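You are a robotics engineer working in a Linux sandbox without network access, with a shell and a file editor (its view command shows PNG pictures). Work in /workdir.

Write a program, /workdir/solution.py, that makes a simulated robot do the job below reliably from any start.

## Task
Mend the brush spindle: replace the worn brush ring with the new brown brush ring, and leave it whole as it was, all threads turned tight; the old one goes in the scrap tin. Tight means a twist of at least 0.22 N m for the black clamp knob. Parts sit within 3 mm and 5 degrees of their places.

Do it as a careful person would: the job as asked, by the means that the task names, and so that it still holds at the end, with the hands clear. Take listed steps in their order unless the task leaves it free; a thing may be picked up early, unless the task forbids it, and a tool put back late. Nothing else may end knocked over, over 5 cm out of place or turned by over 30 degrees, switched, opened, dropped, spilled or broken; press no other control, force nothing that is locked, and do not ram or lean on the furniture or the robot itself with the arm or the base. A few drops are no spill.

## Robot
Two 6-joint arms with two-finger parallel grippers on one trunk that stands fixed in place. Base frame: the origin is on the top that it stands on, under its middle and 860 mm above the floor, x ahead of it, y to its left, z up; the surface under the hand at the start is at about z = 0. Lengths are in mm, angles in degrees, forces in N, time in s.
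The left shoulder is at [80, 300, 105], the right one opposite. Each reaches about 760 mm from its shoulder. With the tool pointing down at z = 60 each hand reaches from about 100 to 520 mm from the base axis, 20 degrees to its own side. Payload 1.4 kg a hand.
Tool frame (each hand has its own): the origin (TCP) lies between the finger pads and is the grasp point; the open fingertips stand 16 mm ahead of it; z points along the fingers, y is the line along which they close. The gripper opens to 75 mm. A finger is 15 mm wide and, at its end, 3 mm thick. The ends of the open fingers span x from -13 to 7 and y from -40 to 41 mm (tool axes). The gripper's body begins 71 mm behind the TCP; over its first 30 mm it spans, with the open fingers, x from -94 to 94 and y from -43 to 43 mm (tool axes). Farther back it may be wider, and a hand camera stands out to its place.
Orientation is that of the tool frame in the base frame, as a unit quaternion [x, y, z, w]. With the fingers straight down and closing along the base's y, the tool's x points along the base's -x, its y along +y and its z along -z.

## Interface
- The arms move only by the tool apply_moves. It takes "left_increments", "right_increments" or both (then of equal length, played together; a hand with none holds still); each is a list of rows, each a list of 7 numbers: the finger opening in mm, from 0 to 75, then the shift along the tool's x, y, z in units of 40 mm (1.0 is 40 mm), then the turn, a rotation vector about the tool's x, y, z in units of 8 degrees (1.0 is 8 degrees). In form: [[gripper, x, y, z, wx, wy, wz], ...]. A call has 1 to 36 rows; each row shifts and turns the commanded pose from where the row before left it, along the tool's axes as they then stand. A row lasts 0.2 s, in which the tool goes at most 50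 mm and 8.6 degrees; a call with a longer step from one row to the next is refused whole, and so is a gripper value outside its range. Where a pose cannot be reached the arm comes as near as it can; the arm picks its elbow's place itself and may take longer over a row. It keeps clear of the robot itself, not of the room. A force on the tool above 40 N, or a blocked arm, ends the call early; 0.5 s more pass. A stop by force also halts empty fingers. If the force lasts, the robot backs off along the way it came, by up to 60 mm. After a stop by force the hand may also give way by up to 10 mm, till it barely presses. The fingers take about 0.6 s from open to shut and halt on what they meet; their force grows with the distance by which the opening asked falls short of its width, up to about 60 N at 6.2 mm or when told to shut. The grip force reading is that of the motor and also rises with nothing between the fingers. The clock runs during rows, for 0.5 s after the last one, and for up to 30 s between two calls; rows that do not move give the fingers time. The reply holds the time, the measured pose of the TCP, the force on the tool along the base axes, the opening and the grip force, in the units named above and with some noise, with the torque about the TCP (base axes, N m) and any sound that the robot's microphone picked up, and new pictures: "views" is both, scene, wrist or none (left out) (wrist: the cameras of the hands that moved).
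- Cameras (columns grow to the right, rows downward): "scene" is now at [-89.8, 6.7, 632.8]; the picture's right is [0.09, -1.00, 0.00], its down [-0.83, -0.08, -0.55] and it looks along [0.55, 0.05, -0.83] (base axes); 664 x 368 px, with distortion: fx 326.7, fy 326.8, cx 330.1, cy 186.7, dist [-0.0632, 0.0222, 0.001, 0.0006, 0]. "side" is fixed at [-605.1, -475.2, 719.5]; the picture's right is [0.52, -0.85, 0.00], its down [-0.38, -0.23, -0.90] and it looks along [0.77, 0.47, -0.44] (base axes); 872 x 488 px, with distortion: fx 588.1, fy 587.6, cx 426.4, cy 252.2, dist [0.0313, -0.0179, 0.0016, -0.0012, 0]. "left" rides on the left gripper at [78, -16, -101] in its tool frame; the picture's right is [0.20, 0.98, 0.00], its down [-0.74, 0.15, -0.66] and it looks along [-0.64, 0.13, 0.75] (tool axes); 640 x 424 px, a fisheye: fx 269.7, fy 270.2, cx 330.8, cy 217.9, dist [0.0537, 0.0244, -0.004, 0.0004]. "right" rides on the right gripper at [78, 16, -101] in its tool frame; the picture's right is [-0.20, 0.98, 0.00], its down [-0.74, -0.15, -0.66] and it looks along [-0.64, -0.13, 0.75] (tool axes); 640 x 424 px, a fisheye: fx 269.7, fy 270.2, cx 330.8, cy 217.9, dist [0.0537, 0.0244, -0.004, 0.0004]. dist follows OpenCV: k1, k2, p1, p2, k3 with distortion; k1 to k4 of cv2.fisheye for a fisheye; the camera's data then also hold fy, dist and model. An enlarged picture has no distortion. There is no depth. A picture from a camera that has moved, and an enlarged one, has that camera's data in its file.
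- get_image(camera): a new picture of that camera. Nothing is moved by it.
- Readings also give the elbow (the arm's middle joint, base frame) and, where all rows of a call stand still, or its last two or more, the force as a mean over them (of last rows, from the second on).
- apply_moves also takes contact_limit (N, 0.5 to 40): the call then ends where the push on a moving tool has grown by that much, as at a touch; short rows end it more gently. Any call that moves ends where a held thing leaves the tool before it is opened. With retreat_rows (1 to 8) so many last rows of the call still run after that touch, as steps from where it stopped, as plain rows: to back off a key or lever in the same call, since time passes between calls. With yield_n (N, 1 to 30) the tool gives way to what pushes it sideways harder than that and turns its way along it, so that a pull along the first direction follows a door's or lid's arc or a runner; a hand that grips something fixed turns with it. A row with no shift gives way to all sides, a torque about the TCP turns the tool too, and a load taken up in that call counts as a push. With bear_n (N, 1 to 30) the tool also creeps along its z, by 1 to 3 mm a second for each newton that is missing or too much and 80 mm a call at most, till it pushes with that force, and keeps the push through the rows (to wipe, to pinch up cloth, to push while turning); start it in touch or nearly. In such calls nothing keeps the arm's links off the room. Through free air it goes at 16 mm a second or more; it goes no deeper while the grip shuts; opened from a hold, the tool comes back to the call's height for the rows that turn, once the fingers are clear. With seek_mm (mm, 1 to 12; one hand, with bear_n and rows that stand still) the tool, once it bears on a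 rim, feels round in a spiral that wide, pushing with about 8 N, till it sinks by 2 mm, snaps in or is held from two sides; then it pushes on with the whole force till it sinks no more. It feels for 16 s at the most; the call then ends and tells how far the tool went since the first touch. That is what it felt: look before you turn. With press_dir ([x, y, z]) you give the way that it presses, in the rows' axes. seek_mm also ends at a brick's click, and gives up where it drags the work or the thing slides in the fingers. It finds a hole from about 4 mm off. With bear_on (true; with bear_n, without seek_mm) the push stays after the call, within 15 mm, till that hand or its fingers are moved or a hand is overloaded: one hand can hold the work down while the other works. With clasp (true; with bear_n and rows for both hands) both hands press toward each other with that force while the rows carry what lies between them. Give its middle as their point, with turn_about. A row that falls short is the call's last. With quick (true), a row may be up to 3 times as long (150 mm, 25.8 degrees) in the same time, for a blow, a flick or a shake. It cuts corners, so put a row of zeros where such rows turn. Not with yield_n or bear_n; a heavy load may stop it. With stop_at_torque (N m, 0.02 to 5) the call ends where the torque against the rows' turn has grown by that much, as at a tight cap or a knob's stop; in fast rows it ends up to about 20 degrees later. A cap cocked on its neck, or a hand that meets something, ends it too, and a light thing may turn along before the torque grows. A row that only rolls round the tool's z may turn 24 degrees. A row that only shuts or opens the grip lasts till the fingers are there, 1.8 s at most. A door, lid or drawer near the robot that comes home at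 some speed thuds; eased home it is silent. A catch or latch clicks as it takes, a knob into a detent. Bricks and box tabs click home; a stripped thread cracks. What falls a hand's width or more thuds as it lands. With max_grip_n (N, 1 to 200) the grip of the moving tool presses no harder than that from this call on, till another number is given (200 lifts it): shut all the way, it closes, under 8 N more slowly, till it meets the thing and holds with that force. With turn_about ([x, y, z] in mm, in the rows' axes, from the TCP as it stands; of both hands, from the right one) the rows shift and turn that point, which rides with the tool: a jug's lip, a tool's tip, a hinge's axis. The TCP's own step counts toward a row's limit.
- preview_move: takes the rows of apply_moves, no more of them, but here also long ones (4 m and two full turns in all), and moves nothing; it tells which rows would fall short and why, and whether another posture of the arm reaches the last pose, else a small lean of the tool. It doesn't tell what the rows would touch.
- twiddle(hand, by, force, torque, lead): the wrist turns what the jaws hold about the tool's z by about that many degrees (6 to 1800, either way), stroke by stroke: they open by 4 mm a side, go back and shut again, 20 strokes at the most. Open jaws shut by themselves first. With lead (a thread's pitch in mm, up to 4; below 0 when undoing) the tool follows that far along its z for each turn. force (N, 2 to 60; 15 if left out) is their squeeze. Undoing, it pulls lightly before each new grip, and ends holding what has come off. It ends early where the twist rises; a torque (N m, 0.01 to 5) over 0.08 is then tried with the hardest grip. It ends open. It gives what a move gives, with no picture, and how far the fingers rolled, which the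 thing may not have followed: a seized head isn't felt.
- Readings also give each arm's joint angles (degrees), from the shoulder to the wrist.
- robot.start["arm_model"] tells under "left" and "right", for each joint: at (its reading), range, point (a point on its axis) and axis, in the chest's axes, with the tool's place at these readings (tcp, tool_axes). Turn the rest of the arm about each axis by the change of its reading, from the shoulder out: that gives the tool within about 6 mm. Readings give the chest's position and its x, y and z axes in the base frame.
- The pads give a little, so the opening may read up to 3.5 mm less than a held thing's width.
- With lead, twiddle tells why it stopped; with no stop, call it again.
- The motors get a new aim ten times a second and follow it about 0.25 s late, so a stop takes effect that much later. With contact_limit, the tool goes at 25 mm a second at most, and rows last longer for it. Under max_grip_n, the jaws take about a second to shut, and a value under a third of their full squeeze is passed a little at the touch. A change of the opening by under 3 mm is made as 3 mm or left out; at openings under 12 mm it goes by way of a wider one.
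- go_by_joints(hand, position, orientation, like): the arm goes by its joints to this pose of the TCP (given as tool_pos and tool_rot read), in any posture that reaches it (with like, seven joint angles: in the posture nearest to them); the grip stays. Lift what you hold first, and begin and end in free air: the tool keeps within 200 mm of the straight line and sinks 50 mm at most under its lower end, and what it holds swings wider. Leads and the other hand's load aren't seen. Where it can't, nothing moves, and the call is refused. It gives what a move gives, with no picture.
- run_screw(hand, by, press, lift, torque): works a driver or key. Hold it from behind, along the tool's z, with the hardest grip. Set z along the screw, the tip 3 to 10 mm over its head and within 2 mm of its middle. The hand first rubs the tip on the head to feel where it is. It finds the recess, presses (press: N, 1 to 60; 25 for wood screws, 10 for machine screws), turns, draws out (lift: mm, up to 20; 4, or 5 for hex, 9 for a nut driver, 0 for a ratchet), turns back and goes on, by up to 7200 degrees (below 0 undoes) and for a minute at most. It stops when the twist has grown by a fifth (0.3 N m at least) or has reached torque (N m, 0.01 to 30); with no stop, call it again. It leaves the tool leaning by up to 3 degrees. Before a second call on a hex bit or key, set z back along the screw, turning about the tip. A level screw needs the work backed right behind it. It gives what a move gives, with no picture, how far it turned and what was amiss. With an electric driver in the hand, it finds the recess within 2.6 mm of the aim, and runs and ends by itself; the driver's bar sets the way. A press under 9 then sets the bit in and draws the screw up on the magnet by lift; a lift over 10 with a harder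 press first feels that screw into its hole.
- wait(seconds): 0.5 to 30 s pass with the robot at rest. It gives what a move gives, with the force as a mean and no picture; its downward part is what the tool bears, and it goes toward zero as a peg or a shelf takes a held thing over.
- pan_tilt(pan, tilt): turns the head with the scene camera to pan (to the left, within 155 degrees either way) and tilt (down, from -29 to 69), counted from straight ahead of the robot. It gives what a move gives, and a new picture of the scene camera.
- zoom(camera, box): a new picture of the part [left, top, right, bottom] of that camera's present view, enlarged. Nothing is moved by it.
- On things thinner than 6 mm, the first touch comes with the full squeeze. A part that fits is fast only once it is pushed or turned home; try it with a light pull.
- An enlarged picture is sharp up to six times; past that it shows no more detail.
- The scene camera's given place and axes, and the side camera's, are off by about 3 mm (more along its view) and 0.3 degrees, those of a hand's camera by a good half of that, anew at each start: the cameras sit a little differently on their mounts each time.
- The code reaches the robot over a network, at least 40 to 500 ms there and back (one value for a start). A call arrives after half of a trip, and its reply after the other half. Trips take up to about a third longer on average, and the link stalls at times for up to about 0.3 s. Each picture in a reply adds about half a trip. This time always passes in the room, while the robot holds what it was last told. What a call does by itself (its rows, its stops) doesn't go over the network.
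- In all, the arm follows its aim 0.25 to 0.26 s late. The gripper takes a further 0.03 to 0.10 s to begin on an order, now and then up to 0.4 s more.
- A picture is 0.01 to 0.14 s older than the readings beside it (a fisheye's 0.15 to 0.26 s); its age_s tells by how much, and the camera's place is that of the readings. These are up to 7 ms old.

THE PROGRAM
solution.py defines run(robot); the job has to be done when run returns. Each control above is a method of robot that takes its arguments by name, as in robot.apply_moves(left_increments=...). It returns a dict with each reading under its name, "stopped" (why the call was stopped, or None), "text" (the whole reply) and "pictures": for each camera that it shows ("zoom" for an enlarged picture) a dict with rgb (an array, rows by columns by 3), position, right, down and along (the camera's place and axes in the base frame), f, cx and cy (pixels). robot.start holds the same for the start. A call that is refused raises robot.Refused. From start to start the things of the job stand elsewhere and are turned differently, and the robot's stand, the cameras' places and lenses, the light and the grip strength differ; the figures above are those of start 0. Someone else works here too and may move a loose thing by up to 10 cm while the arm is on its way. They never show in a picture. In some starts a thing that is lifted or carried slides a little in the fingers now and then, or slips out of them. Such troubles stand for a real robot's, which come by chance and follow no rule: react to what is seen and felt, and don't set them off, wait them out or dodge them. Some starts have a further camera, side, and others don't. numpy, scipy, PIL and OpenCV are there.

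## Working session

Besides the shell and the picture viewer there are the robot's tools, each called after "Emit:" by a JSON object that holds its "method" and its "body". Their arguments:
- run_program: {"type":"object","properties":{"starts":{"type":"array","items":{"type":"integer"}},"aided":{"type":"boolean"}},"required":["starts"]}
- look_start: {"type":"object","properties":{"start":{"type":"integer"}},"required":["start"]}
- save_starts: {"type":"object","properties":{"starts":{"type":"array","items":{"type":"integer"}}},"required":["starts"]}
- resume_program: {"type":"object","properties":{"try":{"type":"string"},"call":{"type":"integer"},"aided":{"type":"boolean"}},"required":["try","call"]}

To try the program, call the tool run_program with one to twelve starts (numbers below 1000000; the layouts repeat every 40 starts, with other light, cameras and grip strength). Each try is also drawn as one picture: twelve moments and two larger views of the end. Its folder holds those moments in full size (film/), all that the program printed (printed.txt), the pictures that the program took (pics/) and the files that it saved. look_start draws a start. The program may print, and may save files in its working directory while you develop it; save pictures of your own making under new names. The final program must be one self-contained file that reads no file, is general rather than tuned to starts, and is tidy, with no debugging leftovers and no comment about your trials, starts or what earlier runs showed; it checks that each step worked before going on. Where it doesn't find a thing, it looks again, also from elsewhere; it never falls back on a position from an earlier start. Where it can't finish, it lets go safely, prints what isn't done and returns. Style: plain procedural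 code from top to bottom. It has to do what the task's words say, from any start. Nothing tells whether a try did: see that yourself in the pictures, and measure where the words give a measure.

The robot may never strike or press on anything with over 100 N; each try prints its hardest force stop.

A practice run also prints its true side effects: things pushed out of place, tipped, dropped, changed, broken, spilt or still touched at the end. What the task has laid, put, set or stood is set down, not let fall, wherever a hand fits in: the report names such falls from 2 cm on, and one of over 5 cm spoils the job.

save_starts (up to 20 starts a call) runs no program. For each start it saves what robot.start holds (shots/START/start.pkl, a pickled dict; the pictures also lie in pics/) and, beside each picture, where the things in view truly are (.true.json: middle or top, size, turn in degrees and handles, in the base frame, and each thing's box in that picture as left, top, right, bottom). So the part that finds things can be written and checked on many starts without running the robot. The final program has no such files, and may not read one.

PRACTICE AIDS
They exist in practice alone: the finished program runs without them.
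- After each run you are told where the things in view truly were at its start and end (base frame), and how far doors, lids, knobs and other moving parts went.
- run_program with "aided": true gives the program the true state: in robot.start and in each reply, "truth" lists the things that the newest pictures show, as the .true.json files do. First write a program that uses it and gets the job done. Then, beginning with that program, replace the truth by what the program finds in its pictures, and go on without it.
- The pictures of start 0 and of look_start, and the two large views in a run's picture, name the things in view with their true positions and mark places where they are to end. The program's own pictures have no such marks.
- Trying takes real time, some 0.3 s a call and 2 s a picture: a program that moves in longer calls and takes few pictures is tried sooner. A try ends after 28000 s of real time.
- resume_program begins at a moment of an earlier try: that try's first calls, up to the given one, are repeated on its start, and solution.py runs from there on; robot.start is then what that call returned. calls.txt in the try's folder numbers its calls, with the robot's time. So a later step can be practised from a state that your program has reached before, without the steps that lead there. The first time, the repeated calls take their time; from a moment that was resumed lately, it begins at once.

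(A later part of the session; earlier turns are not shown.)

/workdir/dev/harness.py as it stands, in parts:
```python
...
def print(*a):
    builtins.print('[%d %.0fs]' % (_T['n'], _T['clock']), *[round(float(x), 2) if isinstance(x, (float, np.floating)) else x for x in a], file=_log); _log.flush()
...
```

Emit:
{"method": "run_program", "body": {"starts": [10,28,29,30,32,34,36,37], "aided": false}}

```text
start 10: the program ran to its end; ended at 1465 s after 855 calls; force stops 0; side effects: none; picture: runs/020_start10/film.png
truly, at the start (base frame, mm): polisher spindle stand middle [295.0, 75.0, 80.0], turned -90.0 degrees; brown brush ring middle [341.0, -181.0, 20.0], turned -93.0 degrees; black brush ring middle [295.0, 75.0, 82.0], turned -90.0 degrees; felt buffing ring middle [295.0, 75.0, 125.0], turned -90.0 degrees; steel clamp washer middle [295.0, 75.0, 145.0], turned -90.0 degrees; black clamp knob middle [295.0, 75.0, 160.0], turned -90.0 degrees; worn brush ring middle [295.0, 75.0, 40.0], turned -90.0 degrees; scrap top [340.0, 225.0, 4.0], turned -90.0 degrees; scrap tin middle [340.0, 225.0, 14.0], turned -90.0 degrees; kitchen scale middle [320.0, 390.0, 9.0], turned -90.0 degrees; nail brush middle [520.0, 410.0, 18.0], turned 100.0 degrees; kitchen scale tare button middle [234.0, 335.0, 19.0], slid to -0.0 (shut 0.0, open 2.0); peg jaw middle [562.0, -254.0, 9.0], turned to -0.0 degrees (shut 0.0, open 17.0); brush tray middle [339.0, -134.0, 7.0], turned -93.0 degrees; sprung peg middle [571.0, -251.0, 9.0], turned 93.0 degrees; peg jaw middle [584.0, -253.0, 9.0], turned to -0.0 degrees (shut 0.0, open 17.0)
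truly, at the end (base frame, mm): polisher spindle stand middle [295.0, 75.0, 80.0], turned -90.0 degrees; brown brush ring middle [295.0, 75.0, 40.0], turned -52.0 degrees; black brush ring middle [295.0, 75.0, 82.0], turned -88.0 degrees; felt buffing ring middle [295.0, 75.0, 125.0], turned -86.0 degrees; steel clamp washer middle [295.0, 75.0, 145.0], turned -88.0 degrees; black clamp knob middle [295.0, 75.0, 160.0], turned -45.0 degrees; worn brush ring middle [344.0, 224.0, 20.0], turned -53.0 degrees; scrap top [340.0, 225.0, 4.0], turned -90.0 degrees; scrap tin middle [340.0, 225.0, 14.0], turned -90.0 degrees; kitchen scale middle [320.0, 390.0, 9.0], turned -90.0 degrees; brush tray middle [339.0, -134.0, 7.0], turned -93.0 degrees; nail brush middle [520.0, 410.0, 18.0], turned 100.0 degrees; steam press heat dial middle [232.0, -555.0, 36.0], turned to 0.0 degrees (shut 0.0, open 270.0); lid middle [630.0, 290.0, 191.0], turned -100.0 degrees; lid middle [620.0, 180.0, 201.0], turned -90.0 degrees; coin middle [250.0, 550.0, 1.0], turned 90.0 degrees
truly, parts that move: kitchen scale tare button slides from 0 (shut) to 2 (open) mm: -0 at the start, -0 to -0 on the way, -0 at the end; peg jaw turns from 0 (shut) to 17 (open) degrees: -0 at the start, -0 to -0 on the way, -0 at the end; peg jaw turns from 0 (shut) to 17 (open) degrees: -0 at the start, -0 to -0 on the way, -0 at the end; peg jaw turns from 0 (shut) to 17 (open) degrees: -0 at the start, -0 to -0 on the way, -0 at the end; peg jaw turns from 0 (shut) to 17 (open) degrees: -0 at the start, -0 to -0 on the way, -0 at the end; peg jaw turns from 0 (shut) to 17 (open) degrees: -0 at the start, -0 to -0 on the way, -0 at the end; peg jaw turns from 0 (shut) to 17 (open) degrees: -0 at the start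, -0 to -0 on the way, -0 at the end; steam press heat dial turns from 0 (shut) to 270 (open) degrees: 0 at the start, 0 to 0 on the way, 0 at the end
Done: the brown ring is on the spindle, the knob is tight and the worn ring is in the scrap tin.

start 28: the program ran to its end; ended at 1242 s after 834 calls; force stops 0; side effects: none; picture: runs/020_start28/film.png
truly, at the start (base frame, mm): polisher spindle stand middle [295.0, 75.0, 80.0], turned -90.0 degrees; brown brush ring middle [354.0, -202.0, 20.0], turned -80.0 degrees; red spacer middle [295.0, 75.0, 61.0], turned -90.0 degrees; black brush ring middle [295.0, 75.0, 82.0], turned -90.0 degrees; felt buffing ring middle [295.0, 75.0, 125.0], turned -90.0 degrees; steel clamp washer middle [295.0, 75.0, 145.0], turned -90.0 degrees; black clamp knob middle [295.0, 75.0, 160.0], turned -90.0 degrees; worn brush ring middle [295.0, 75.0, 40.0], turned -90.0 degrees; scrap top [340.0, 225.0, 4.0], turned -90.0 degrees; scrap tin middle [340.0, 225.0, 14.0], turned -90.0 degrees; kitchen scale middle [320.0, 390.0, 9.0], turned -90.0 degrees; brush tray middle [341.0, -157.0, 7.0], turned -80.0 degrees; nail brush middle [520.0, 410.0, 18.0], turned 100.0 degrees; kitchen scale tare button middle [234.0, 335.0, 19.0], slid to -0.0 (shut 0.0, open 2.0); peg jaw middle [562.0, -254.0, 9.0], turned to -0.0 degrees (shut 0.0, open 17.0); sprung peg middle [571.0, -251.0, 9.0], turned 93.0 degrees
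truly, at the end (base frame, mm): polisher spindle stand middle [294.0, 76.0, 80.0], turned -90.0 degrees; brown brush ring middle [295.0, 76.0, 40.0], turned -38.0 degrees; red spacer middle [294.0, 75.0, 61.0], turned -96.0 degrees; black brush ring middle [295.0, 75.0, 82.0], turned -89.0 degrees; felt buffing ring middle [295.0, 75.0, 125.0], turned -87.0 degrees; steel clamp washer middle [295.0, 75.0, 145.0], turned -89.0 degrees; black clamp knob middle [294.0, 76.0, 160.0], turned -46.0 degrees; worn brush ring middle [344.0, 226.0, 20.0], turned 22.0 degrees; scrap top [340.0, 225.0, 4.0], turned -90.0 degrees; kitchen scale tare button middle [234.0, 335.0, 19.0], slid to -0.0 (shut 0.0, open 2.0); scrap tin middle [340.0, 225.0, 14.0], turned -90.0 degrees; kitchen scale middle [320.0, 390.0, 9.0], turned -90.0 degrees; brush tray middle [346.0, -162.0, 7.0], turned -78.0 degrees; steam press heat dial middle [232.0, -555.0, 36.0], turned to 0.0 degrees (shut 0.0, open 270.0); nail brush middle [520.0, 410.0, 18.0], turned 100.0 degrees; lid middle [630.0, 290.0, 191.0], turned -100.0 degrees
truly, parts that move: kitchen scale tare button slides from 0 (shut) to 2 (open) mm: -0 at the start, -0 to -0 on the way, -0 at the end; peg jaw turns from 0 (shut) to 17 (open) degrees: -0 at the start, -0 to -0 on the way, -0 at the end; peg jaw turns from 0 (shut) to 17 (open) degrees: -0 at the start, -0 to -0 on the way, -0 at the end; peg jaw turns from 0 (shut) to 17 (open) degrees: -0 at the start, -0 to -0 on the way, -0 at the end; peg jaw turns from 0 (shut) to 17 (open) degrees: -0 at the start, -0 to -0 on the way, -0 at the end; peg jaw turns from 0 (shut) to 17 (open) degrees: -0 at the start, -0 to -0 on the way, -0 at the end; steam press heat dial turns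 from 0 (shut) to 270 (open) degrees: 0 at the start, 0 to 0 on the way, 0 at the end; peg jaw turns from 0 (shut) to 17 (open) degrees: -0 at the start, -0 to -0 on the way, -0 at the end
Done: the brown ring is on the spindle, the knob is tight and the worn ring is in the scrap tin.

start 29: the program ran to its end; ended at 1489 s after 835 calls; force stops 0; side effects: none; picture: runs/020_start29/film.png
truly, at the start (base frame, mm): polisher spindle stand middle [295.0, 75.0, 80.0], turned -90.0 degrees; brown brush ring middle [306.0, -190.0, 20.0], turned -84.0 degrees; black brush ring middle [295.0, 75.0, 82.0], turned -90.0 degrees; felt buffing ring middle [295.0, 75.0, 125.0], turned -90.0 degrees; steel clamp washer middle [295.0, 75.0, 145.0], turned -90.0 degrees; black clamp knob middle [295.0, 75.0, 160.0], turned -90.0 degrees; worn brush ring middle [295.0, 75.0, 40.0], turned -90.0 degrees; scrap top [340.0, 225.0, 4.0], turned -90.0 degrees; scrap tin middle [340.0, 225.0, 14.0], turned -90.0 degrees; kitchen scale middle [320.0, 390.0, 9.0], turned -90.0 degrees; kitchen scale tare button middle [234.0, 335.0, 19.0], slid to -0.0 (shut 0.0, open 2.0); nail brush middle [520.0, 410.0, 18.0], turned 100.0 degrees; peg jaw middle [562.0, -254.0, 9.0], turned to -0.0 degrees (shut 0.0, open 17.0); sprung peg middle [571.0, -251.0, 9.0], turned 93.0 degrees; brush tray middle [295.0, -144.0, 7.0], turned -84.0 degrees; peg jaw middle [584.0, -253.0, 9.0], turned to -0.0 degrees (shut 0.0, open 17.0)
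truly, at the end (base frame, mm): polisher spindle stand middle [295.0, 75.0, 80.0], turned -90.0 degrees; brown brush ring middle [295.0, 75.0, 40.0], turned -50.0 degrees; black brush ring middle [295.0, 75.0, 82.0], turned -88.0 degrees; felt buffing ring middle [295.0, 75.0, 125.0], turned -86.0 degrees; steel clamp washer middle [295.0, 75.0, 145.0], turned -89.0 degrees; black clamp knob middle [295.0, 75.0, 160.0], turned -41.0 degrees; worn brush ring middle [345.0, 224.0, 20.0], turned -57.0 degrees; scrap top [340.0, 225.0, 4.0], turned -90.0 degrees; kitchen scale tare button middle [234.0, 335.0, 19.0], slid to -0.0 (shut 0.0, open 2.0); kitchen scale middle [320.0, 390.0, 9.0], turned -90.0 degrees; scrap tin middle [340.0, 225.0, 14.0], turned -90.0 degrees; brush tray middle [296.0, -144.0, 7.0], turned -84.0 degrees; steam press heat dial middle [232.0, -555.0, 36.0], turned to 0.0 degrees (shut 0.0, open 270.0); nail brush middle [520.0, 410.0, 18.0], turned 100.0 degrees; coin middle [250.0, 550.0, 1.0], turned 90.0 degrees; peg jaw middle [562.0, -254.0, 9.0], turned to -0.0 degrees (shut 0.0, open 17.0)
truly, parts that move: kitchen scale tare button slides from 0 (shut) to 2 (open) mm: -0 at the start, -0 to -0 on the way, -0 at the end; peg jaw turns from 0 (shut) to 17 (open) degrees: -0 at the start, -0 to -0 on the way, -0 at the end; peg jaw turns from 0 (shut) to 17 (open) degrees: -0 at the start, -0 to -0 on the way, -0 at the end; peg jaw turns from 0 (shut) to 17 (open) degrees: -0 at the start, -0 to -0 on the way, -0 at the end; peg jaw turns from 0 (shut) to 17 (open) degrees: -0 at the start, -0 to -0 on the way, -0 at the end; peg jaw turns from 0 (shut) to 17 (open) degrees: -0 at the start, -0 to -0 on the way, -0 at the end; peg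 jaw turns from 0 (shut) to 17 (open) degrees: -0 at the start, -0 to -0 on the way, -0 at the end; peg jaw turns from 0 (shut) to 17 (open) degrees: -0 at the start, -0 to -0 on the way, -0 at the end
Done: the brown ring is on the spindle, the knob is tight and the worn ring is in the scrap tin.

start 30: the program ran to its end; ended at 1646 s after 873 calls; force stops 0; side effects: none; picture: runs/020_start30/film.png
truly, at the start (base frame, mm): polisher spindle stand middle [295.0, 75.0, 80.0], turned -90.0 degrees; brown brush ring middle [338.0, -205.0, 20.0], turned -84.0 degrees; black brush ring middle [295.0, 75.0, 82.0], turned -90.0 degrees; felt buffing ring middle [295.0, 75.0, 125.0], turned -90.0 degrees; steel clamp washer middle [295.0, 75.0, 145.0], turned -90.0 degrees; black clamp knob middle [295.0, 75.0, 160.0], turned -90.0 degrees; worn brush ring middle [295.0, 75.0, 40.0], turned -90.0 degrees; scrap top [340.0, 225.0, 4.0], turned -90.0 degrees; scrap tin middle [340.0, 225.0, 14.0], turned -90.0 degrees; kitchen scale middle [320.0, 390.0, 9.0], turned -90.0 degrees; nail brush middle [520.0, 410.0, 18.0], turned 100.0 degrees; kitchen scale tare button middle [234.0, 335.0, 19.0], slid to -0.0 (shut 0.0, open 2.0); brush tray middle [328.0, -159.0, 7.0], turned -84.0 degrees; peg jaw middle [562.0, -254.0, 9.0], turned to -0.0 degrees (shut 0.0, open 17.0); sprung peg middle [571.0, -251.0, 9.0], turned 93.0 degrees; peg jaw middle [584.0, -253.0, 9.0], turned to -0.0 degrees (shut 0.0, open 17.0)
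truly, at the end (base frame, mm): polisher spindle stand middle [295.0, 75.0, 80.0], turned -90.0 degrees; brown brush ring middle [295.0, 75.0, 40.0], turned -50.0 degrees; black brush ring middle [295.0, 75.0, 82.0], turned -87.0 degrees; felt buffing ring middle [295.0, 75.0, 125.0], turned -88.0 degrees; steel clamp washer middle [295.0, 75.0, 145.0], turned -88.0 degrees; black clamp knob middle [295.0, 75.0, 160.0], turned -46.0 degrees; worn brush ring middle [344.0, 223.0, 20.0], turned -57.0 degrees; scrap top [340.0, 225.0, 4.0], turned -90.0 degrees; kitchen scale tare button middle [234.0, 335.0, 19.0], slid to -0.0 (shut 0.0, open 2.0); scrap tin middle [340.0, 225.0, 14.0], turned -90.0 degrees; kitchen scale middle [320.0, 390.0, 9.0], turned -90.0 degrees; brush tray middle [328.0, -159.0, 7.0], turned -84.0 degrees; nail brush middle [520.0, 410.0, 18.0], turned 100.0 degrees; steam press heat dial middle [232.0, -555.0, 36.0], turned to 0.0 degrees (shut 0.0, open 270.0); lid middle [630.0, 290.0, 191.0], turned -100.0 degrees; lid middle [620.0, 180.0, 201.0], turned -90.0 degrees
truly, parts that move: kitchen scale tare button slides from 0 (shut) to 2 (open) mm: -0 at the start, -0 to -0 on the way, -0 at the end; peg jaw turns from 0 (shut) to 17 (open) degrees: -0 at the start, -0 to -0 on the way, -0 at the end; peg jaw turns from 0 (shut) to 17 (open) degrees: -0 at the start, -0 to -0 on the way, -0 at the end; peg jaw turns from 0 (shut) to 17 (open) degrees: -0 at the start, -0 to -0 on the way, -0 at the end; peg jaw turns from 0 (shut) to 17 (open) degrees: -0 at the start, -0 to -0 on the way, -0 at the end; peg jaw turns from 0 (shut) to 17 (open) degrees: -0 at the start, -0 to -0 on the way, -0 at the end; peg jaw turns from 0 (shut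) to 17 (open) degrees: -0 at the start, -0 to -0 on the way, -0 at the end; steam press heat dial turns from 0 (shut) to 270 (open) degrees: 0 at the start, 0 to 0 on the way, 0 at the end
Done: the brown ring is on the spindle, the knob is tight and the worn ring is in the scrap tin.

start 32: the program ran to its end; ended at 1257 s after 907 calls; force stops 0; side effects: none; picture: runs/020_start32/film.png
truly, at the start (base frame, mm): polisher spindle stand middle [295.0, 75.0, 80.0], turned -90.0 degrees; brown brush ring middle [362.0, -181.0, 20.0], turned -86.0 degrees; red spacer middle [295.0, 75.0, 61.0], turned -90.0 degrees; black brush ring middle [295.0, 75.0, 82.0], turned -90.0 degrees; red spacer middle [295.0, 75.0, 104.0], turned -90.0 degrees; felt buffing ring middle [295.0, 75.0, 125.0], turned -90.0 degrees; steel clamp washer middle [295.0, 75.0, 145.0], turned -90.0 degrees; black clamp knob middle [295.0, 75.0, 160.0], turned -90.0 degrees; worn brush ring middle [295.0, 75.0, 40.0], turned -90.0 degrees; scrap top [340.0, 225.0, 4.0], turned -90.0 degrees; scrap tin middle [340.0, 225.0, 14.0], turned -90.0 degrees; kitchen scale middle [320.0, 390.0, 9.0], turned -90.0 degrees; nail brush middle [520.0, 410.0, 18.0], turned 100.0 degrees; kitchen scale tare button middle [234.0, 335.0, 19.0], slid to -0.0 (shut 0.0, open 2.0); peg jaw middle [562.0, -254.0, 9.0], turned to -0.0 degrees (shut 0.0, open 17.0); brush tray middle [354.0, -135.0, 7.0], turned -86.0 degrees
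truly, at the end (base frame, mm): polisher spindle stand middle [294.0, 76.0, 80.0], turned -90.0 degrees; brown brush ring middle [295.0, 76.0, 40.0], turned -49.0 degrees; red spacer middle [294.0, 75.0, 61.0], turned -91.0 degrees; black brush ring middle [294.0, 76.0, 82.0], turned -90.0 degrees; red spacer middle [294.0, 76.0, 104.0], turned -94.0 degrees; felt buffing ring middle [294.0, 76.0, 125.0], turned -92.0 degrees; steel clamp washer middle [294.0, 76.0, 145.0], turned -112.0 degrees; black clamp knob middle [294.0, 76.0, 160.0], turned -82.0 degrees; worn brush ring middle [338.0, 225.0, 20.0], turned -57.0 degrees; scrap top [340.0, 225.0, 4.0], turned -90.0 degrees; kitchen scale tare button middle [234.0, 335.0, 19.0], slid to -0.0 (shut 0.0, open 2.0); scrap tin middle [340.0, 225.0, 14.0], turned -90.0 degrees; kitchen scale middle [320.0, 390.0, 9.0], turned -90.0 degrees; brush tray middle [354.0, -135.0, 7.0], turned -86.0 degrees; nail brush middle [520.0, 410.0, 18.0], turned 100.0 degrees; steam press heat dial middle [232.0, -555.0, 36.0], turned to 0.0 degrees (shut 0.0, open 270.0)
truly, parts that move: kitchen scale tare button slides from 0 (shut) to 2 (open) mm: -0 at the start, -0 to -0 on the way, -0 at the end; peg jaw turns from 0 (shut) to 17 (open) degrees: -0 at the start, -0 to -0 on the way, -0 at the end; peg jaw turns from 0 (shut) to 17 (open) degrees: -0 at the start, -0 to -0 on the way, -0 at the end; peg jaw turns from 0 (shut) to 17 (open) degrees: -0 at the start, -0 to -0 on the way, -0 at the end; peg jaw turns from 0 (shut) to 17 (open) degrees: -0 at the start, -0 to -0 on the way, -0 at the end; peg jaw turns from 0 (shut) to 17 (open) degrees: -0 at the start, -0 to -0 on the way, -0 at the end; steam press heat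 dial turns from 0 (shut) to 270 (open) degrees: 0 at the start, 0 to 0 on the way, 0 at the end; peg jaw turns from 0 (shut) to 17 (open) degrees: -0 at the start, -0 to -0 on the way, -0 at the end
Done: the brown ring is on the spindle, the knob is tight and the worn ring is in the scrap tin.

start 34: the program ran to its end; ended at 1439 s after 924 calls; force stops 0; side effects: none; picture: runs/020_start34/film.png
truly, at the start (base frame, mm): polisher spindle stand middle [295.0, 75.0, 80.0], turned -90.0 degrees; brown brush ring middle [343.0, -185.0, 20.0], turned -95.0 degrees; black brush ring middle [295.0, 75.0, 82.0], turned -90.0 degrees; felt buffing ring middle [295.0, 75.0, 125.0], turned -90.0 degrees; steel clamp washer middle [295.0, 75.0, 145.0], turned -90.0 degrees; black clamp knob middle [295.0, 75.0, 160.0], turned -90.0 degrees; worn brush ring middle [295.0, 75.0, 40.0], turned -90.0 degrees; scrap top [340.0, 225.0, 4.0], turned -90.0 degrees; scrap tin middle [340.0, 225.0, 14.0], turned -90.0 degrees; kitchen scale middle [320.0, 390.0, 9.0], turned -90.0 degrees; kitchen scale tare button middle [234.0, 335.0, 19.0], slid to -0.0 (shut 0.0, open 2.0); nail brush middle [520.0, 410.0, 18.0], turned 100.0 degrees; peg jaw middle [562.0, -254.0, 9.0], turned to -0.0 degrees (shut 0.0, open 17.0); brush tray middle [342.0, -138.0, 7.0], turned -95.0 degrees; sprung peg middle [571.0, -251.0, 9.0], turned 93.0 degrees; peg jaw middle [584.0, -253.0, 9.0], turned to -0.0 degrees (shut 0.0, open 17.0)
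truly, at the end (base frame, mm): polisher spindle stand middle [295.0, 76.0, 80.0], turned -90.0 degrees; brown brush ring middle [295.0, 75.0, 40.0], turned -58.0 degrees; black brush ring middle [294.0, 76.0, 82.0], turned -81.0 degrees; felt buffing ring middle [295.0, 75.0, 125.0], turned -86.0 degrees; steel clamp washer middle [295.0, 76.0, 145.0], turned -95.0 degrees; black clamp knob middle [295.0, 76.0, 160.0], turned -43.0 degrees; worn brush ring middle [345.0, 224.0, 20.0], turned -60.0 degrees; scrap top [340.0, 225.0, 4.0], turned -90.0 degrees; kitchen scale tare button middle [234.0, 335.0, 19.0], slid to -0.0 (shut 0.0, open 2.0); kitchen scale middle [320.0, 390.0, 9.0], turned -90.0 degrees; scrap tin middle [340.0, 225.0, 14.0], turned -90.0 degrees; brush tray middle [343.0, -138.0, 7.0], turned -95.0 degrees; nail brush middle [520.0, 410.0, 18.0], turned 100.0 degrees; steam press heat dial middle [232.0, -555.0, 36.0], turned to 0.0 degrees (shut 0.0, open 270.0); peg jaw middle [562.0, -254.0, 9.0], turned to -0.0 degrees (shut 0.0, open 17.0); coin middle [250.0, 550.0, 1.0], turned 90.0 degrees
truly, parts that move: kitchen scale tare button slides from 0 (shut) to 2 (open) mm: -0 at the start, -0 to -0 on the way, -0 at the end; peg jaw turns from 0 (shut) to 17 (open) degrees: -0 at the start, -0 to -0 on the way, -0 at the end; peg jaw turns from 0 (shut) to 17 (open) degrees: -0 at the start, -0 to -0 on the way, -0 at the end; peg jaw turns from 0 (shut) to 17 (open) degrees: -0 at the start, -0 to -0 on the way, -0 at the end; peg jaw turns from 0 (shut) to 17 (open) degrees: -0 at the start, -0 to -0 on the way, -0 at the end; peg jaw turns from 0 (shut) to 17 (open) degrees: -0 at the start, -0 to -0 on the way, -0 at the end; peg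 jaw turns from 0 (shut) to 17 (open) degrees: -0 at the start, -0 to -0 on the way, -0 at the end; steam press heat dial turns from 0 (shut) to 270 (open) degrees: 0 at the start, 0 to 0 on the way, 0 at the end
Done: the brown ring is on the spindle, the knob is tight and the worn ring is in the scrap tin.

start 36: the program ran to its end; ended at 1363 s after 850 calls; force stops 0; side effects: none; picture: runs/020_start36/film.png
truly, at the start (base frame, mm): polisher spindle stand middle [295.0, 75.0, 80.0], turned -90.0 degrees; brown brush ring middle [267.0, -176.0, 20.0], turned -89.0 degrees; black brush ring middle [295.0, 75.0, 82.0], turned -90.0 degrees; felt buffing ring middle [295.0, 75.0, 125.0], turned -90.0 degrees; steel clamp washer middle [295.0, 75.0, 145.0], turned -90.0 degrees; black clamp knob middle [295.0, 75.0, 160.0], turned -90.0 degrees; worn brush ring middle [295.0, 75.0, 40.0], turned -90.0 degrees; scrap top [340.0, 225.0, 4.0], turned -90.0 degrees; scrap tin middle [340.0, 225.0, 14.0], turned -90.0 degrees; kitchen scale middle [320.0, 390.0, 9.0], turned -90.0 degrees; nail brush middle [520.0, 410.0, 18.0], turned 100.0 degrees; kitchen scale tare button middle [234.0, 335.0, 19.0], slid to -0.0 (shut 0.0, open 2.0); peg jaw middle [562.0, -254.0, 9.0], turned to -0.0 degrees (shut 0.0, open 17.0); sprung peg middle [571.0, -251.0, 9.0], turned 93.0 degrees; peg jaw middle [584.0, -253.0, 9.0], turned to -0.0 degrees (shut 0.0, open 17.0); distilled water bottle middle [630.0, 290.0, 99.0], turned -100.0 degrees
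truly, at the end (base frame, mm): polisher spindle stand middle [294.0, 78.0, 80.0], turned -93.0 degrees; brown brush ring middle [294.0, 78.0, 40.0], turned -63.0 degrees; black brush ring middle [294.0, 78.0, 82.0], turned -91.0 degrees; felt buffing ring middle [294.0, 78.0, 125.0], turned -92.0 degrees; steel clamp washer middle [294.0, 77.0, 145.0], turned -95.0 degrees; black clamp knob middle [294.0, 78.0, 160.0], turned -46.0 degrees; worn brush ring middle [342.0, 225.0, 20.0], turned -59.0 degrees; scrap top [340.0, 225.0, 4.0], turned -90.0 degrees; scrap tin middle [340.0, 225.0, 14.0], turned -90.0 degrees; kitchen scale middle [320.0, 390.0, 9.0], turned -90.0 degrees; brush tray middle [261.0, -129.0, 7.0], turned -89.0 degrees; steam press heat dial middle [232.0, -555.0, 36.0], turned to 0.0 degrees (shut 0.0, open 270.0); nail brush middle [520.0, 410.0, 18.0], turned 100.0 degrees; lid middle [630.0, 290.0, 191.0], turned -100.0 degrees; lid middle [620.0, 180.0, 201.0], turned -90.0 degrees; peg jaw middle [562.0, -254.0, 9.0], turned to -0.0 degrees (shut 0.0, open 17.0)
truly, parts that move: kitchen scale tare button slides from 0 (shut) to 2 (open) mm: -0 at the start, -0 to -0 on the way, -0 at the end; peg jaw turns from 0 (shut) to 17 (open) degrees: -0 at the start, -0 to -0 on the way, -0 at the end; peg jaw turns from 0 (shut) to 17 (open) degrees: -0 at the start, -0 to -0 on the way, -0 at the end; peg jaw turns from 0 (shut) to 17 (open) degrees: -0 at the start, -0 to -0 on the way, -0 at the end; peg jaw turns from 0 (shut) to 17 (open) degrees: -0 at the start, -0 to -0 on the way, -0 at the end; peg jaw turns from 0 (shut) to 17 (open) degrees: -0 at the start, -0 to -0 on the way, -0 at the end; peg jaw turns from 0 (shut) to 17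 (open) degrees: -0 at the start, -0 to -0 on the way, -0 at the end; steam press heat dial turns from 0 (shut) to 270 (open) degrees: 0 at the start, 0 to 0 on the way, 0 at the end
Done: the brown ring is on the spindle, the knob is tight and the worn ring is in the scrap tin.

start 37: the program ran to its end; ended at 1348 s after 855 calls; force stops 0; side effects: none; picture: runs/020_start37/film.png
truly, at the start (base frame, mm): polisher spindle stand middle [295.0, 75.0, 80.0], turned -90.0 degrees; brown brush ring middle [351.0, -208.0, 20.0], turned -73.0 degrees; black brush ring middle [295.0, 75.0, 82.0], turned -90.0 degrees; felt buffing ring middle [295.0, 75.0, 125.0], turned -90.0 degrees; steel clamp washer middle [295.0, 75.0, 145.0], turned -90.0 degrees; black clamp knob middle [295.0, 75.0, 160.0], turned -90.0 degrees; worn brush ring middle [295.0, 75.0, 40.0], turned -90.0 degrees; scrap top [340.0, 225.0, 4.0], turned -90.0 degrees; scrap tin middle [340.0, 225.0, 14.0], turned -90.0 degrees; kitchen scale middle [320.0, 390.0, 9.0], turned -90.0 degrees; brush tray middle [332.0, -165.0, 7.0], turned -73.0 degrees; kitchen scale tare button middle [234.0, 335.0, 19.0], slid to -0.0 (shut 0.0, open 2.0); nail brush middle [520.0, 410.0, 18.0], turned 100.0 degrees; peg jaw middle [562.0, -254.0, 9.0], turned to -0.0 degrees (shut 0.0, open 17.0); sprung peg middle [571.0, -251.0, 9.0], turned 93.0 degrees; peg jaw middle [584.0, -253.0, 9.0], turned to -0.0 degrees (shut 0.0, open 17.0)
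truly, at the end (base frame, mm): polisher spindle stand middle [295.0, 76.0, 80.0], turned -91.0 degrees; brown brush ring middle [295.0, 76.0, 40.0], turned -34.0 degrees; black brush ring middle [295.0, 76.0, 82.0], turned -89.0 degrees; felt buffing ring middle [294.0, 76.0, 125.0], turned -89.0 degrees; steel clamp washer middle [295.0, 76.0, 145.0], turned -91.0 degrees; black clamp knob middle [295.0, 76.0, 160.0], turned -44.0 degrees; worn brush ring middle [342.0, 224.0, 20.0], turned -62.0 degrees; scrap top [340.0, 225.0, 4.0], turned -90.0 degrees; kitchen scale middle [320.0, 390.0, 9.0], turned -90.0 degrees; scrap tin middle [340.0, 225.0, 14.0], turned -90.0 degrees; brush tray middle [332.0, -165.0, 7.0], turned -73.0 degrees; nail brush middle [520.0, 410.0, 18.0], turned 100.0 degrees; steam press heat dial middle [232.0, -555.0, 36.0], turned to 0.0 degrees (shut 0.0, open 270.0); coin middle [250.0, 550.0, 1.0], turned 90.0 degrees; lid middle [630.0, 290.0, 191.0], turned -100.0 degrees; peg jaw middle [562.0, -254.0, 9.0], turned to -0.0 degrees (shut 0.0, open 17.0)
truly, parts that move: kitchen scale tare button slides from 0 (shut) to 2 (open) mm: -0 at the start, -0 to -0 on the way, -0 at the end; peg jaw turns from 0 (shut) to 17 (open) degrees: -0 at the start, -0 to -0 on the way, -0 at the end; peg jaw turns from 0 (shut) to 17 (open) degrees: -0 at the start, -0 to -0 on the way, -0 at the end; peg jaw turns from 0 (shut) to 17 (open) degrees: -0 at the start, -0 to -0 on the way, -0 at the end; peg jaw turns from 0 (shut) to 17 (open) degrees: -0 at the start, -0 to -0 on the way, -0 at the end; peg jaw turns from 0 (shut) to 17 (open) degrees: -0 at the start, -0 to -0 on the way, -0 at the end; peg jaw turns from 0 (shut) to 17 (open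) degrees: -0 at the start, -0 to -0 on the way, -0 at the end; steam press heat dial turns from 0 (shut) to 270 (open) degrees: 0 at the start, 0 to 0 on the way, 0 at the end
Done: the brown ring is on the spindle, the knob is tight and the worn ring is in the scrap tin.
```

```bash
cd /workdir; ls runs/020_start32 runs/020_start32/film; tail -25 runs/020_start32/calls.txt | cut -c1-260; cmp solution.py runs/020_start32/solution.py && echo same
```

```text
runs/020_start32:
calls.txt
film
film.png
pics
printed.txt
solution.py

runs/020_start32/film:
00_0s.png
01_53s.png
02_99s.png
03_145s.png
04_201s.png
05_285s.png
06_450s.png
07_618s.png
08_801s.png
09_937s.png
10_1097s.png
11_1257s.png
883 1218.1 s apply_moves
884 1219.1 s apply_moves
885 1220.5 s apply_moves
886 1222.4 s apply_moves
887 1227.4 s apply_moves
888 1231.0 s apply_moves
889 1236.0 s apply_moves
890 1238.6 s apply_moves
891 1239.9 s apply_moves
892 1241.1 s apply_moves
893 1242.3 s apply_moves
894 1242.3 s get_image
895 1242.5 s zoom
896 1245.0 s apply_moves
897 1245.0 s get_image
898 1245.2 s zoom
899 1247.0 s apply_moves
900 1248.2 s apply_moves
901 1249.3 s apply_moves
902 1250.1 s apply_moves
903 1251.4 s apply_moves
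904 1252.4 s apply_moves
905 1253.7 s apply_moves
906 1254.9 s apply_moves
907 1257.3 s apply_moves
same
```

View /workdir/runs/020_start32/film.png

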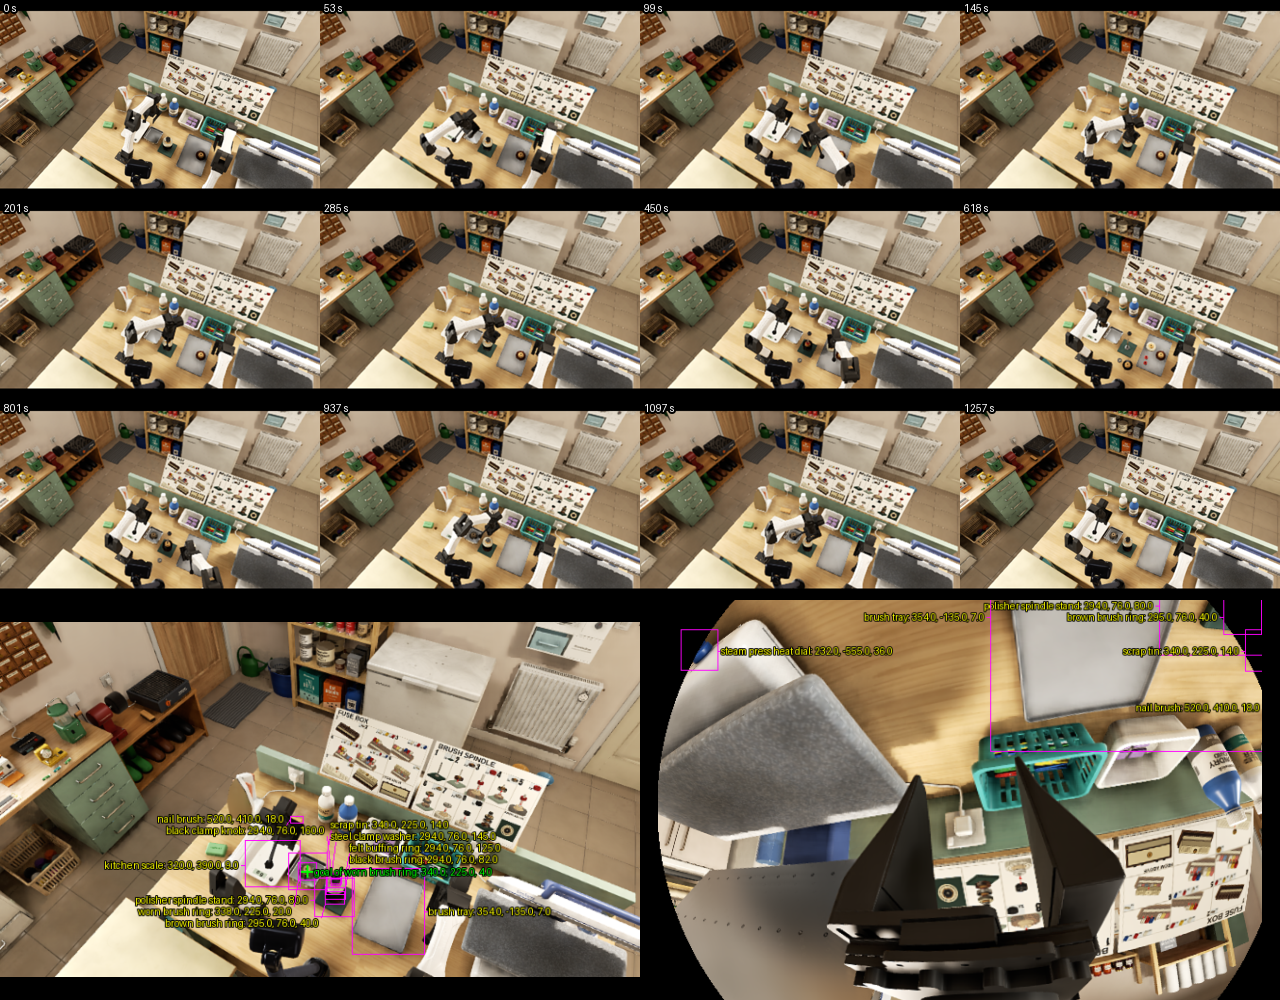

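```bash
cd /workdir; for d in runs/020_*; do echo $d $(stat -c '%y' $d/solution.py | cut -c12-19) $(stat -c '%y' $d/film.png | cut -c12-19) $(ls $d/pics | wc -l); done; ls runs/020_start32/pics | tail -8; nproc; free -m; df -h /workdir | tail -1; grep -h "stroke" runs/017_start*/log.txt | tail -4 | cut -c1-200
```

```text
runs/020_start10 04:55:49 00:00:00 426
runs/020_start28 04:55:49 00:00:00 420
runs/020_start29 04:56:33 00:00:00 420
runs/020_start30 04:56:34 00:00:00 442
runs/020_start32 04:56:32 00:00:00 448
runs/020_start34 04:55:46 00:00:00 454
runs/020_start36 04:55:49 00:00:00 420
runs/020_start37 04:56:34 00:00:00 426
951_left.json
951_left.png
952_zoom.json
952_zoom.png
954_left.json
954_left.png
955_zoom.json
955_zoom.png
2
               total        used        free      shared  buff/cache   available
Mem:            3984         335        3699          13         147        3648
Swap:              0           0           0
/dev/vda        252G  8.9G   73G  11% /
[845 1391s]     stroke -55.39 151.7 off [-1.12 -0.27  0.06] w 34.6 F [0.9, -1.5, 3.1] M 0.06
[847 1400s]     stroke -110.84 151.32 off [-1.12 -0.38  0.12] w 34.5 F [2.7, -0.6, 1.7] M 0.0
[849 1408s]     stroke -52.16 151.14 off [-1.18 -0.35  0.26] w 34.1 F [0.7, 1.0, 1.6] M 0.01
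[863 1426s]     stroke -5.42 151.0 off [-2.91  1.76 -0.32] w 34.0 F [-0.2, -1.1, 1.1] M 0.02
```

```bash
cd /workdir; stat -c '%n %y | %z' runs/020_start*/ runs/020_start10/film.png runs/020_start32/film.png runs/020_start32/printed.txt runs/017_start33/log.txt runs/017_start33/solution.py | cut -c1-130; cat runs/020_start32/pics/955_zoom.json | head -c 600
```

```text
runs/020_start10/ 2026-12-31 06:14:31.244335763 +0000 | 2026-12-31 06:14:31.244335763 +0000
runs/020_start28/ 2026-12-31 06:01:18.720302336 +0000 | 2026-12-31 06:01:18.720302336 +0000
runs/020_start29/ 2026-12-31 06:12:13.888329970 +0000 | 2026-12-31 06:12:13.888329970 +0000
runs/020_start30/ 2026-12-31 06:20:01.604349697 +0000 | 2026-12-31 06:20:01.604349697 +0000
runs/020_start32/ 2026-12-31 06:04:04.332309321 +0000 | 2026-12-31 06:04:04.332309321 +0000
runs/020_start34/ 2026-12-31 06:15:52.976339210 +0000 | 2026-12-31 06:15:52.976339210 +0000
runs/020_start36/ 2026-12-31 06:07:59.600319244 +0000 | 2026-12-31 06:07:59.600319244 +0000
runs/020_start37/ 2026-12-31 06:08:08.204319607 +0000 | 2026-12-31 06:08:08.204319607 +0000
runs/020_start10/film.png 1970-01-01 00:00:00.000000000 +0000 | 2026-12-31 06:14:31.180335760 +0000
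runs/020_start32/film.png 1970-01-01 00:00:00.000000000 +0000 | 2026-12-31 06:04:04.264309318 +0000
runs/020_start32/printed.txt 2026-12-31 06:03:12.068371733 +0000 | 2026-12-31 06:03:12.068371733 +0000
runs/017_start33/log.txt 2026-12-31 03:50:22.111970957 +0000 | 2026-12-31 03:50:22.111970957 +0000
runs/017_start33/solution.py 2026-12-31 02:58:14.390932941 +0000 | 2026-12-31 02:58:14.390932941 +0000
{"position": [208.8, 129.0, 276.2], "right": [0.4463, 0.8892, -0.1007], "down": [0.5822, -0.2029, 0.7874], "along": [0.6796, -0.41, -0.6082], "f": 1607.7, "cx": 305.8, "cy": 683.6, "age_s": 0.246}
```

```bash
cd /workdir; for s in 10 28 29 30 32 34 36 37; do echo $s $(cat runs/020_start$s/printed.txt | head -3); done; for d in runs/01[567]_*; do echo $d $(grep -h "stroke" $d/log.txt | tail -3 | awk '{print $4}' | tr '\n' ' '); done
```

```text
10 Done: the brown ring is on the spindle, the knob is tight and the worn ring is in the scrap tin.
28 Done: the brown ring is on the spindle, the knob is tight and the worn ring is in the scrap tin.
29 Done: the brown ring is on the spindle, the knob is tight and the worn ring is in the scrap tin.
30 Done: the brown ring is on the spindle, the knob is tight and the worn ring is in the scrap tin.
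32 Done: the brown ring is on the spindle, the knob is tight and the worn ring is in the scrap tin.
34 Done: the brown ring is on the spindle, the knob is tight and the worn ring is in the scrap tin.
36 Done: the brown ring is on the spindle, the knob is tight and the worn ring is in the scrap tin.
37 Done: the brown ring is on the spindle, the knob is tight and the worn ring is in the scrap tin.
runs/015_start12 -111.31 -53.26 -2.01
runs/015_start13 -110.9 -58.33 -4.54
runs/015_start14 -111.14 -61.0 -2.28
runs/015_start15 -111.18 -60.93 -1.96
runs/015_start16 -111.03 -59.53 -2.34
runs/015_start5 -111.57 -57.1 -1.61
runs/015_start6 -111.21 -68.96 -5.08
runs/015_start8 -111.6 -56.65 -5.22
runs/016_start17 -111.03 -58.68 -1.91
runs/016_start18 -111.23 -56.02 -4.53
runs/016_start19 -111.13 -65.32 -5.4
runs/016_start20 -110.45 -63.4 -3.74
runs/016_start21 -111.05 -70.08 -4.69
runs/016_start22 -111.48 -55.01 -3.36
runs/016_start23 -110.82 -74.95 -12.92
runs/016_start24 -111.33 -56.85 -2.72
runs/017_start1 -111.05 -55.68 -5.49
runs/017_start24 -111.82 -55.82 -2.77
runs/017_start25 -111.01 -55.81 -2.27
runs/017_start26 -111.25 -61.78 -2.23
runs/017_start27 -111.79 -52.59 -1.86
runs/017_start31 -111.69 -61.53 -2.98
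runs/017_start33 -111.15 -62.37 -3.82
runs/017_start35 -110.84 -52.16 -5.42
```

```bash
cd /workdir; python3 - <<'EOF'
import cv2, glob, numpy as np
tiles=[]
for s in (10,28,29,30,32,34,36,37):
    z=sorted(glob.glob(f'runs/020_start{s}/pics/*_zoom.png'), key=lambda f:int(f.split('/')[-1].split('_')[0]))
    im=cv2.imread(z[-2]); im=cv2.rotate(im,cv2.ROTATE_180)
    k=min(320/im.shape[1],420/im.shape[0]); im=cv2.resize(im,None,fx=k,fy=k)
    t=np.zeros((420,320,3),np.uint8); t[:im.shape[0],:im.shape[1]]=im
    cv2.putText(t,str(s),(5,25),0,0.9,(0,255,255),2); tiles.append(t)
cv2.imwrite('view/end020.png',np.vstack([np.hstack(tiles[:4]),np.hstack(tiles[4:])]))
for s in (10,28,29,30,32,34,36,37):
    L=[l.split() for l in open(f'runs/020_start{s}/calls.txt') if l[0].isdigit()]
    t=[float(l[1]) for l in L]; d=np.diff(t)
    print(s,' '.join('%.1f'%x if L[i+1][3]=='apply_moves' else L[i+1][3][0] for i,x in list(enumerate(d))[-34:]))
EOF
ls dev/e*.py; cat dev/e5.py; ls shots | tr '\n' ' '
```

```text
10 1.6 1.4 2.5 g z 3.0 g z 2.2 1.8 1.5 1.3 2.1 2.3 5.5 3.6 5.3 2.7 1.7 1.4 1.4 g z 3.0 g z 2.1 1.8 1.7 1.9 1.3 1.6 1.5 2.6
28 1.3 2.2 g z 2.7 g z 2.0 1.4 1.3 0.8 1.4 2.0 5.1 3.4 5.1 2.4 1.4 1.3 1.2 g z 2.6 g z 2.0 1.8 1.0 0.9 1.4 1.0 1.5 1.2 2.4
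29 2.5 g z 3.0 g z 2.3 1.9 1.5 1.1 1.0 1.7 2.3 5.5 3.8 6.5 2.7 1.7 1.5 1.5 g z 3.0 g z 2.2 1.8 1.1 1.1 1.7 1.3 1.6 1.5 2.7
30 g z 3.0 g z 2.4 1.8 1.4 1.5 1.2 1.9 2.5 6.2 3.9 5.6 2.8 1.8 1.6 1.6 g z 3.1 g z 2.2 1.8 1.7 1.1 1.2 1.8 1.5 1.7 1.6 2.9
32 1.2 0.9 2.2 g z 2.6 g z 1.9 1.3 1.0 1.4 1.9 5.0 3.6 5.0 2.6 1.3 1.2 1.2 g z 2.5 g z 1.8 1.2 1.1 0.8 1.3 1.0 1.3 1.2 2.4
34 1.3 2.3 g z 2.9 g z 2.1 1.4 1.6 1.5 2.1 5.4 3.5 5.3 2.5 1.5 1.4 1.3 g z 2.7 g z 2.0 1.3 1.5 0.9 0.9 1.7 1.1 1.5 1.3 2.5
36 1.3 2.3 g z 2.8 g z 1.9 2.1 1.2 1.5 2.1 5.4 3.7 5.2 2.6 1.5 1.3 1.4 g z 2.8 g z 2.1 1.3 1.4 0.9 1.2 1.5 1.4 1.5 1.4 2.5
37 1.4 2.3 g z 2.7 g z 2.1 1.7 1.4 0.9 0.9 1.5 2.4 5.8 3.6 5.3 2.6 1.5 1.3 1.4 g z 2.7 g z 1.9 1.6 1.3 1.9 1.2 1.5 1.3 2.5
dev/e1.py
dev/e2.py
dev/e3.py
dev/e4.py
dev/e5.py
dev/e6.py
dev/ed.py
dev/errfit.py
dev/exp_head.py
def experiment(robot):
    arms = {hand: new_arm(robot.start, hand) for hand in ("left", "right")}
    print('limits', arms['right']['limits'])
    arm = arms['right']
    first = True
    for az, tilt, z, swing in ((30, 50, 38, 0), (30, 44, 20, 0), (30, 44, 20, 30), (60, 44, 20, -30), (30, 33, 40, 0), (30, 25, 20, 0), (30, 12, 20, 0), (30, 25, 195, 0), (30, 44, 195, 0), (80, 44, 20, 0), (80, 25, 20, 0)):
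        out = []
        for reach in (120, 160, 200, 220, 240, 260, 280, 300, 400, 500, 560):
            pos, rot = arm['foot'] + reach * heading(az) + z * UP, hand_axes(az + swing, tilt)
            p0, r0 = arm['aim']
            rows = [[75, *(r0.T @ (pos - p0) / 40), *(r0.T @ turn_between(r0, rot) / 8)]]
            r = robot.preview_move(right_increments=np.array(rows).tolist())
            if first: print(r.keys(), r['text']); first = False
            q, miss = solve_joints(arm, pos, rot)
            t = r['text']
            out.append('%d:%s/%.0f%s' % (reach, 'B' if 'body' in t else 'X' if 'short by' in t else 'ok', q[2], '!' if miss > 1 else ''))
        print(az, tilt, z, swing, ' '.join(out))
    print(t)
    worn = new_part("worn ring", [BRUSH], 32, 22, 50, "left")
    between = [new_part("lower spacer", [SPACER], 26, 3, 44, "right"), new_part("black ring", [BRUSH], 32, 22, 33, "right"),
               new_part("upper spacer", [SPACER], 26, 3, 30, "right"), new_part("felt ring", [FELT], 32, 22, 30, "right"),
               new_part("washer", [WASHER], 36, 2, 25, "left")]
    knob = new_part("clamp knob", KNOBS, 36, 4, 12, "left")
    bench = {"stand": None, "tin": np.array([340, 225, 0.]), "stack": [worn, *between, knob], "loose": [], "lanes": []}
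    arm = arms['left']; survey(robot, arm, bench)
    knob["place"] = free_seat(bench) - knob["height"] * UP
    def state(tag):
        r = robot.get_image(camera='left'); T = {t['name']: t for t in r['truth']}
        k = [t for n, t in T.items() if 'clamp' in n]; s = [t for n, t in T.items() if 'stand' in n]
        print(tag, 'swing %.1f' % swing_of(arm, knob['place']), 'Mz', arm['reply']['left_moment'][2], 'F', arm['reply']['left_contact_force'], 'knob', k and (k[0].get('yaw'), k[0]['centre']), 'stand', s and (s[0].get('yaw'), s[0]['centre']), arm['reply']['stopped'])
        return k
    grasp_knob(robot, arm, bench, knob)
    print(state('start'))
    def step(to):
        move(robot, arm, 0, hand_for(arm, knob, knob['place'], to), bound=True, still=0); state('to %d' % to)
    for to in range(4, 57, 4): step(to)
    regrip(robot, arm, knob, -STROKE); state('regrip')
    for to in range(-48, 57, 8): step(to)
    for to in range(48, -57, -8): step(to)
    regrip(robot, arm, knob, STROKE); state('regrip')
    for to in range(52, -57, -4):
        step(to)
        if abs(arm['reply']['left_moment'][2]) > 0.5: break
    regrip(robot, arm, knob, -STROKE); state('regrip'); turn_knob(robot, arm, knob, STROKE); state('loosened')
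    leave_knob(robot, arm)
    run_down(robot, arm, bench, knob); state('run down')
0 1 10 11 12 13 14 15 16 17 18 19 2 20 21 22 23 24 25 26 27 28 29 3 30 31 32 33 34 35 36 37 38 39 4 5 6 7 8 9 
```

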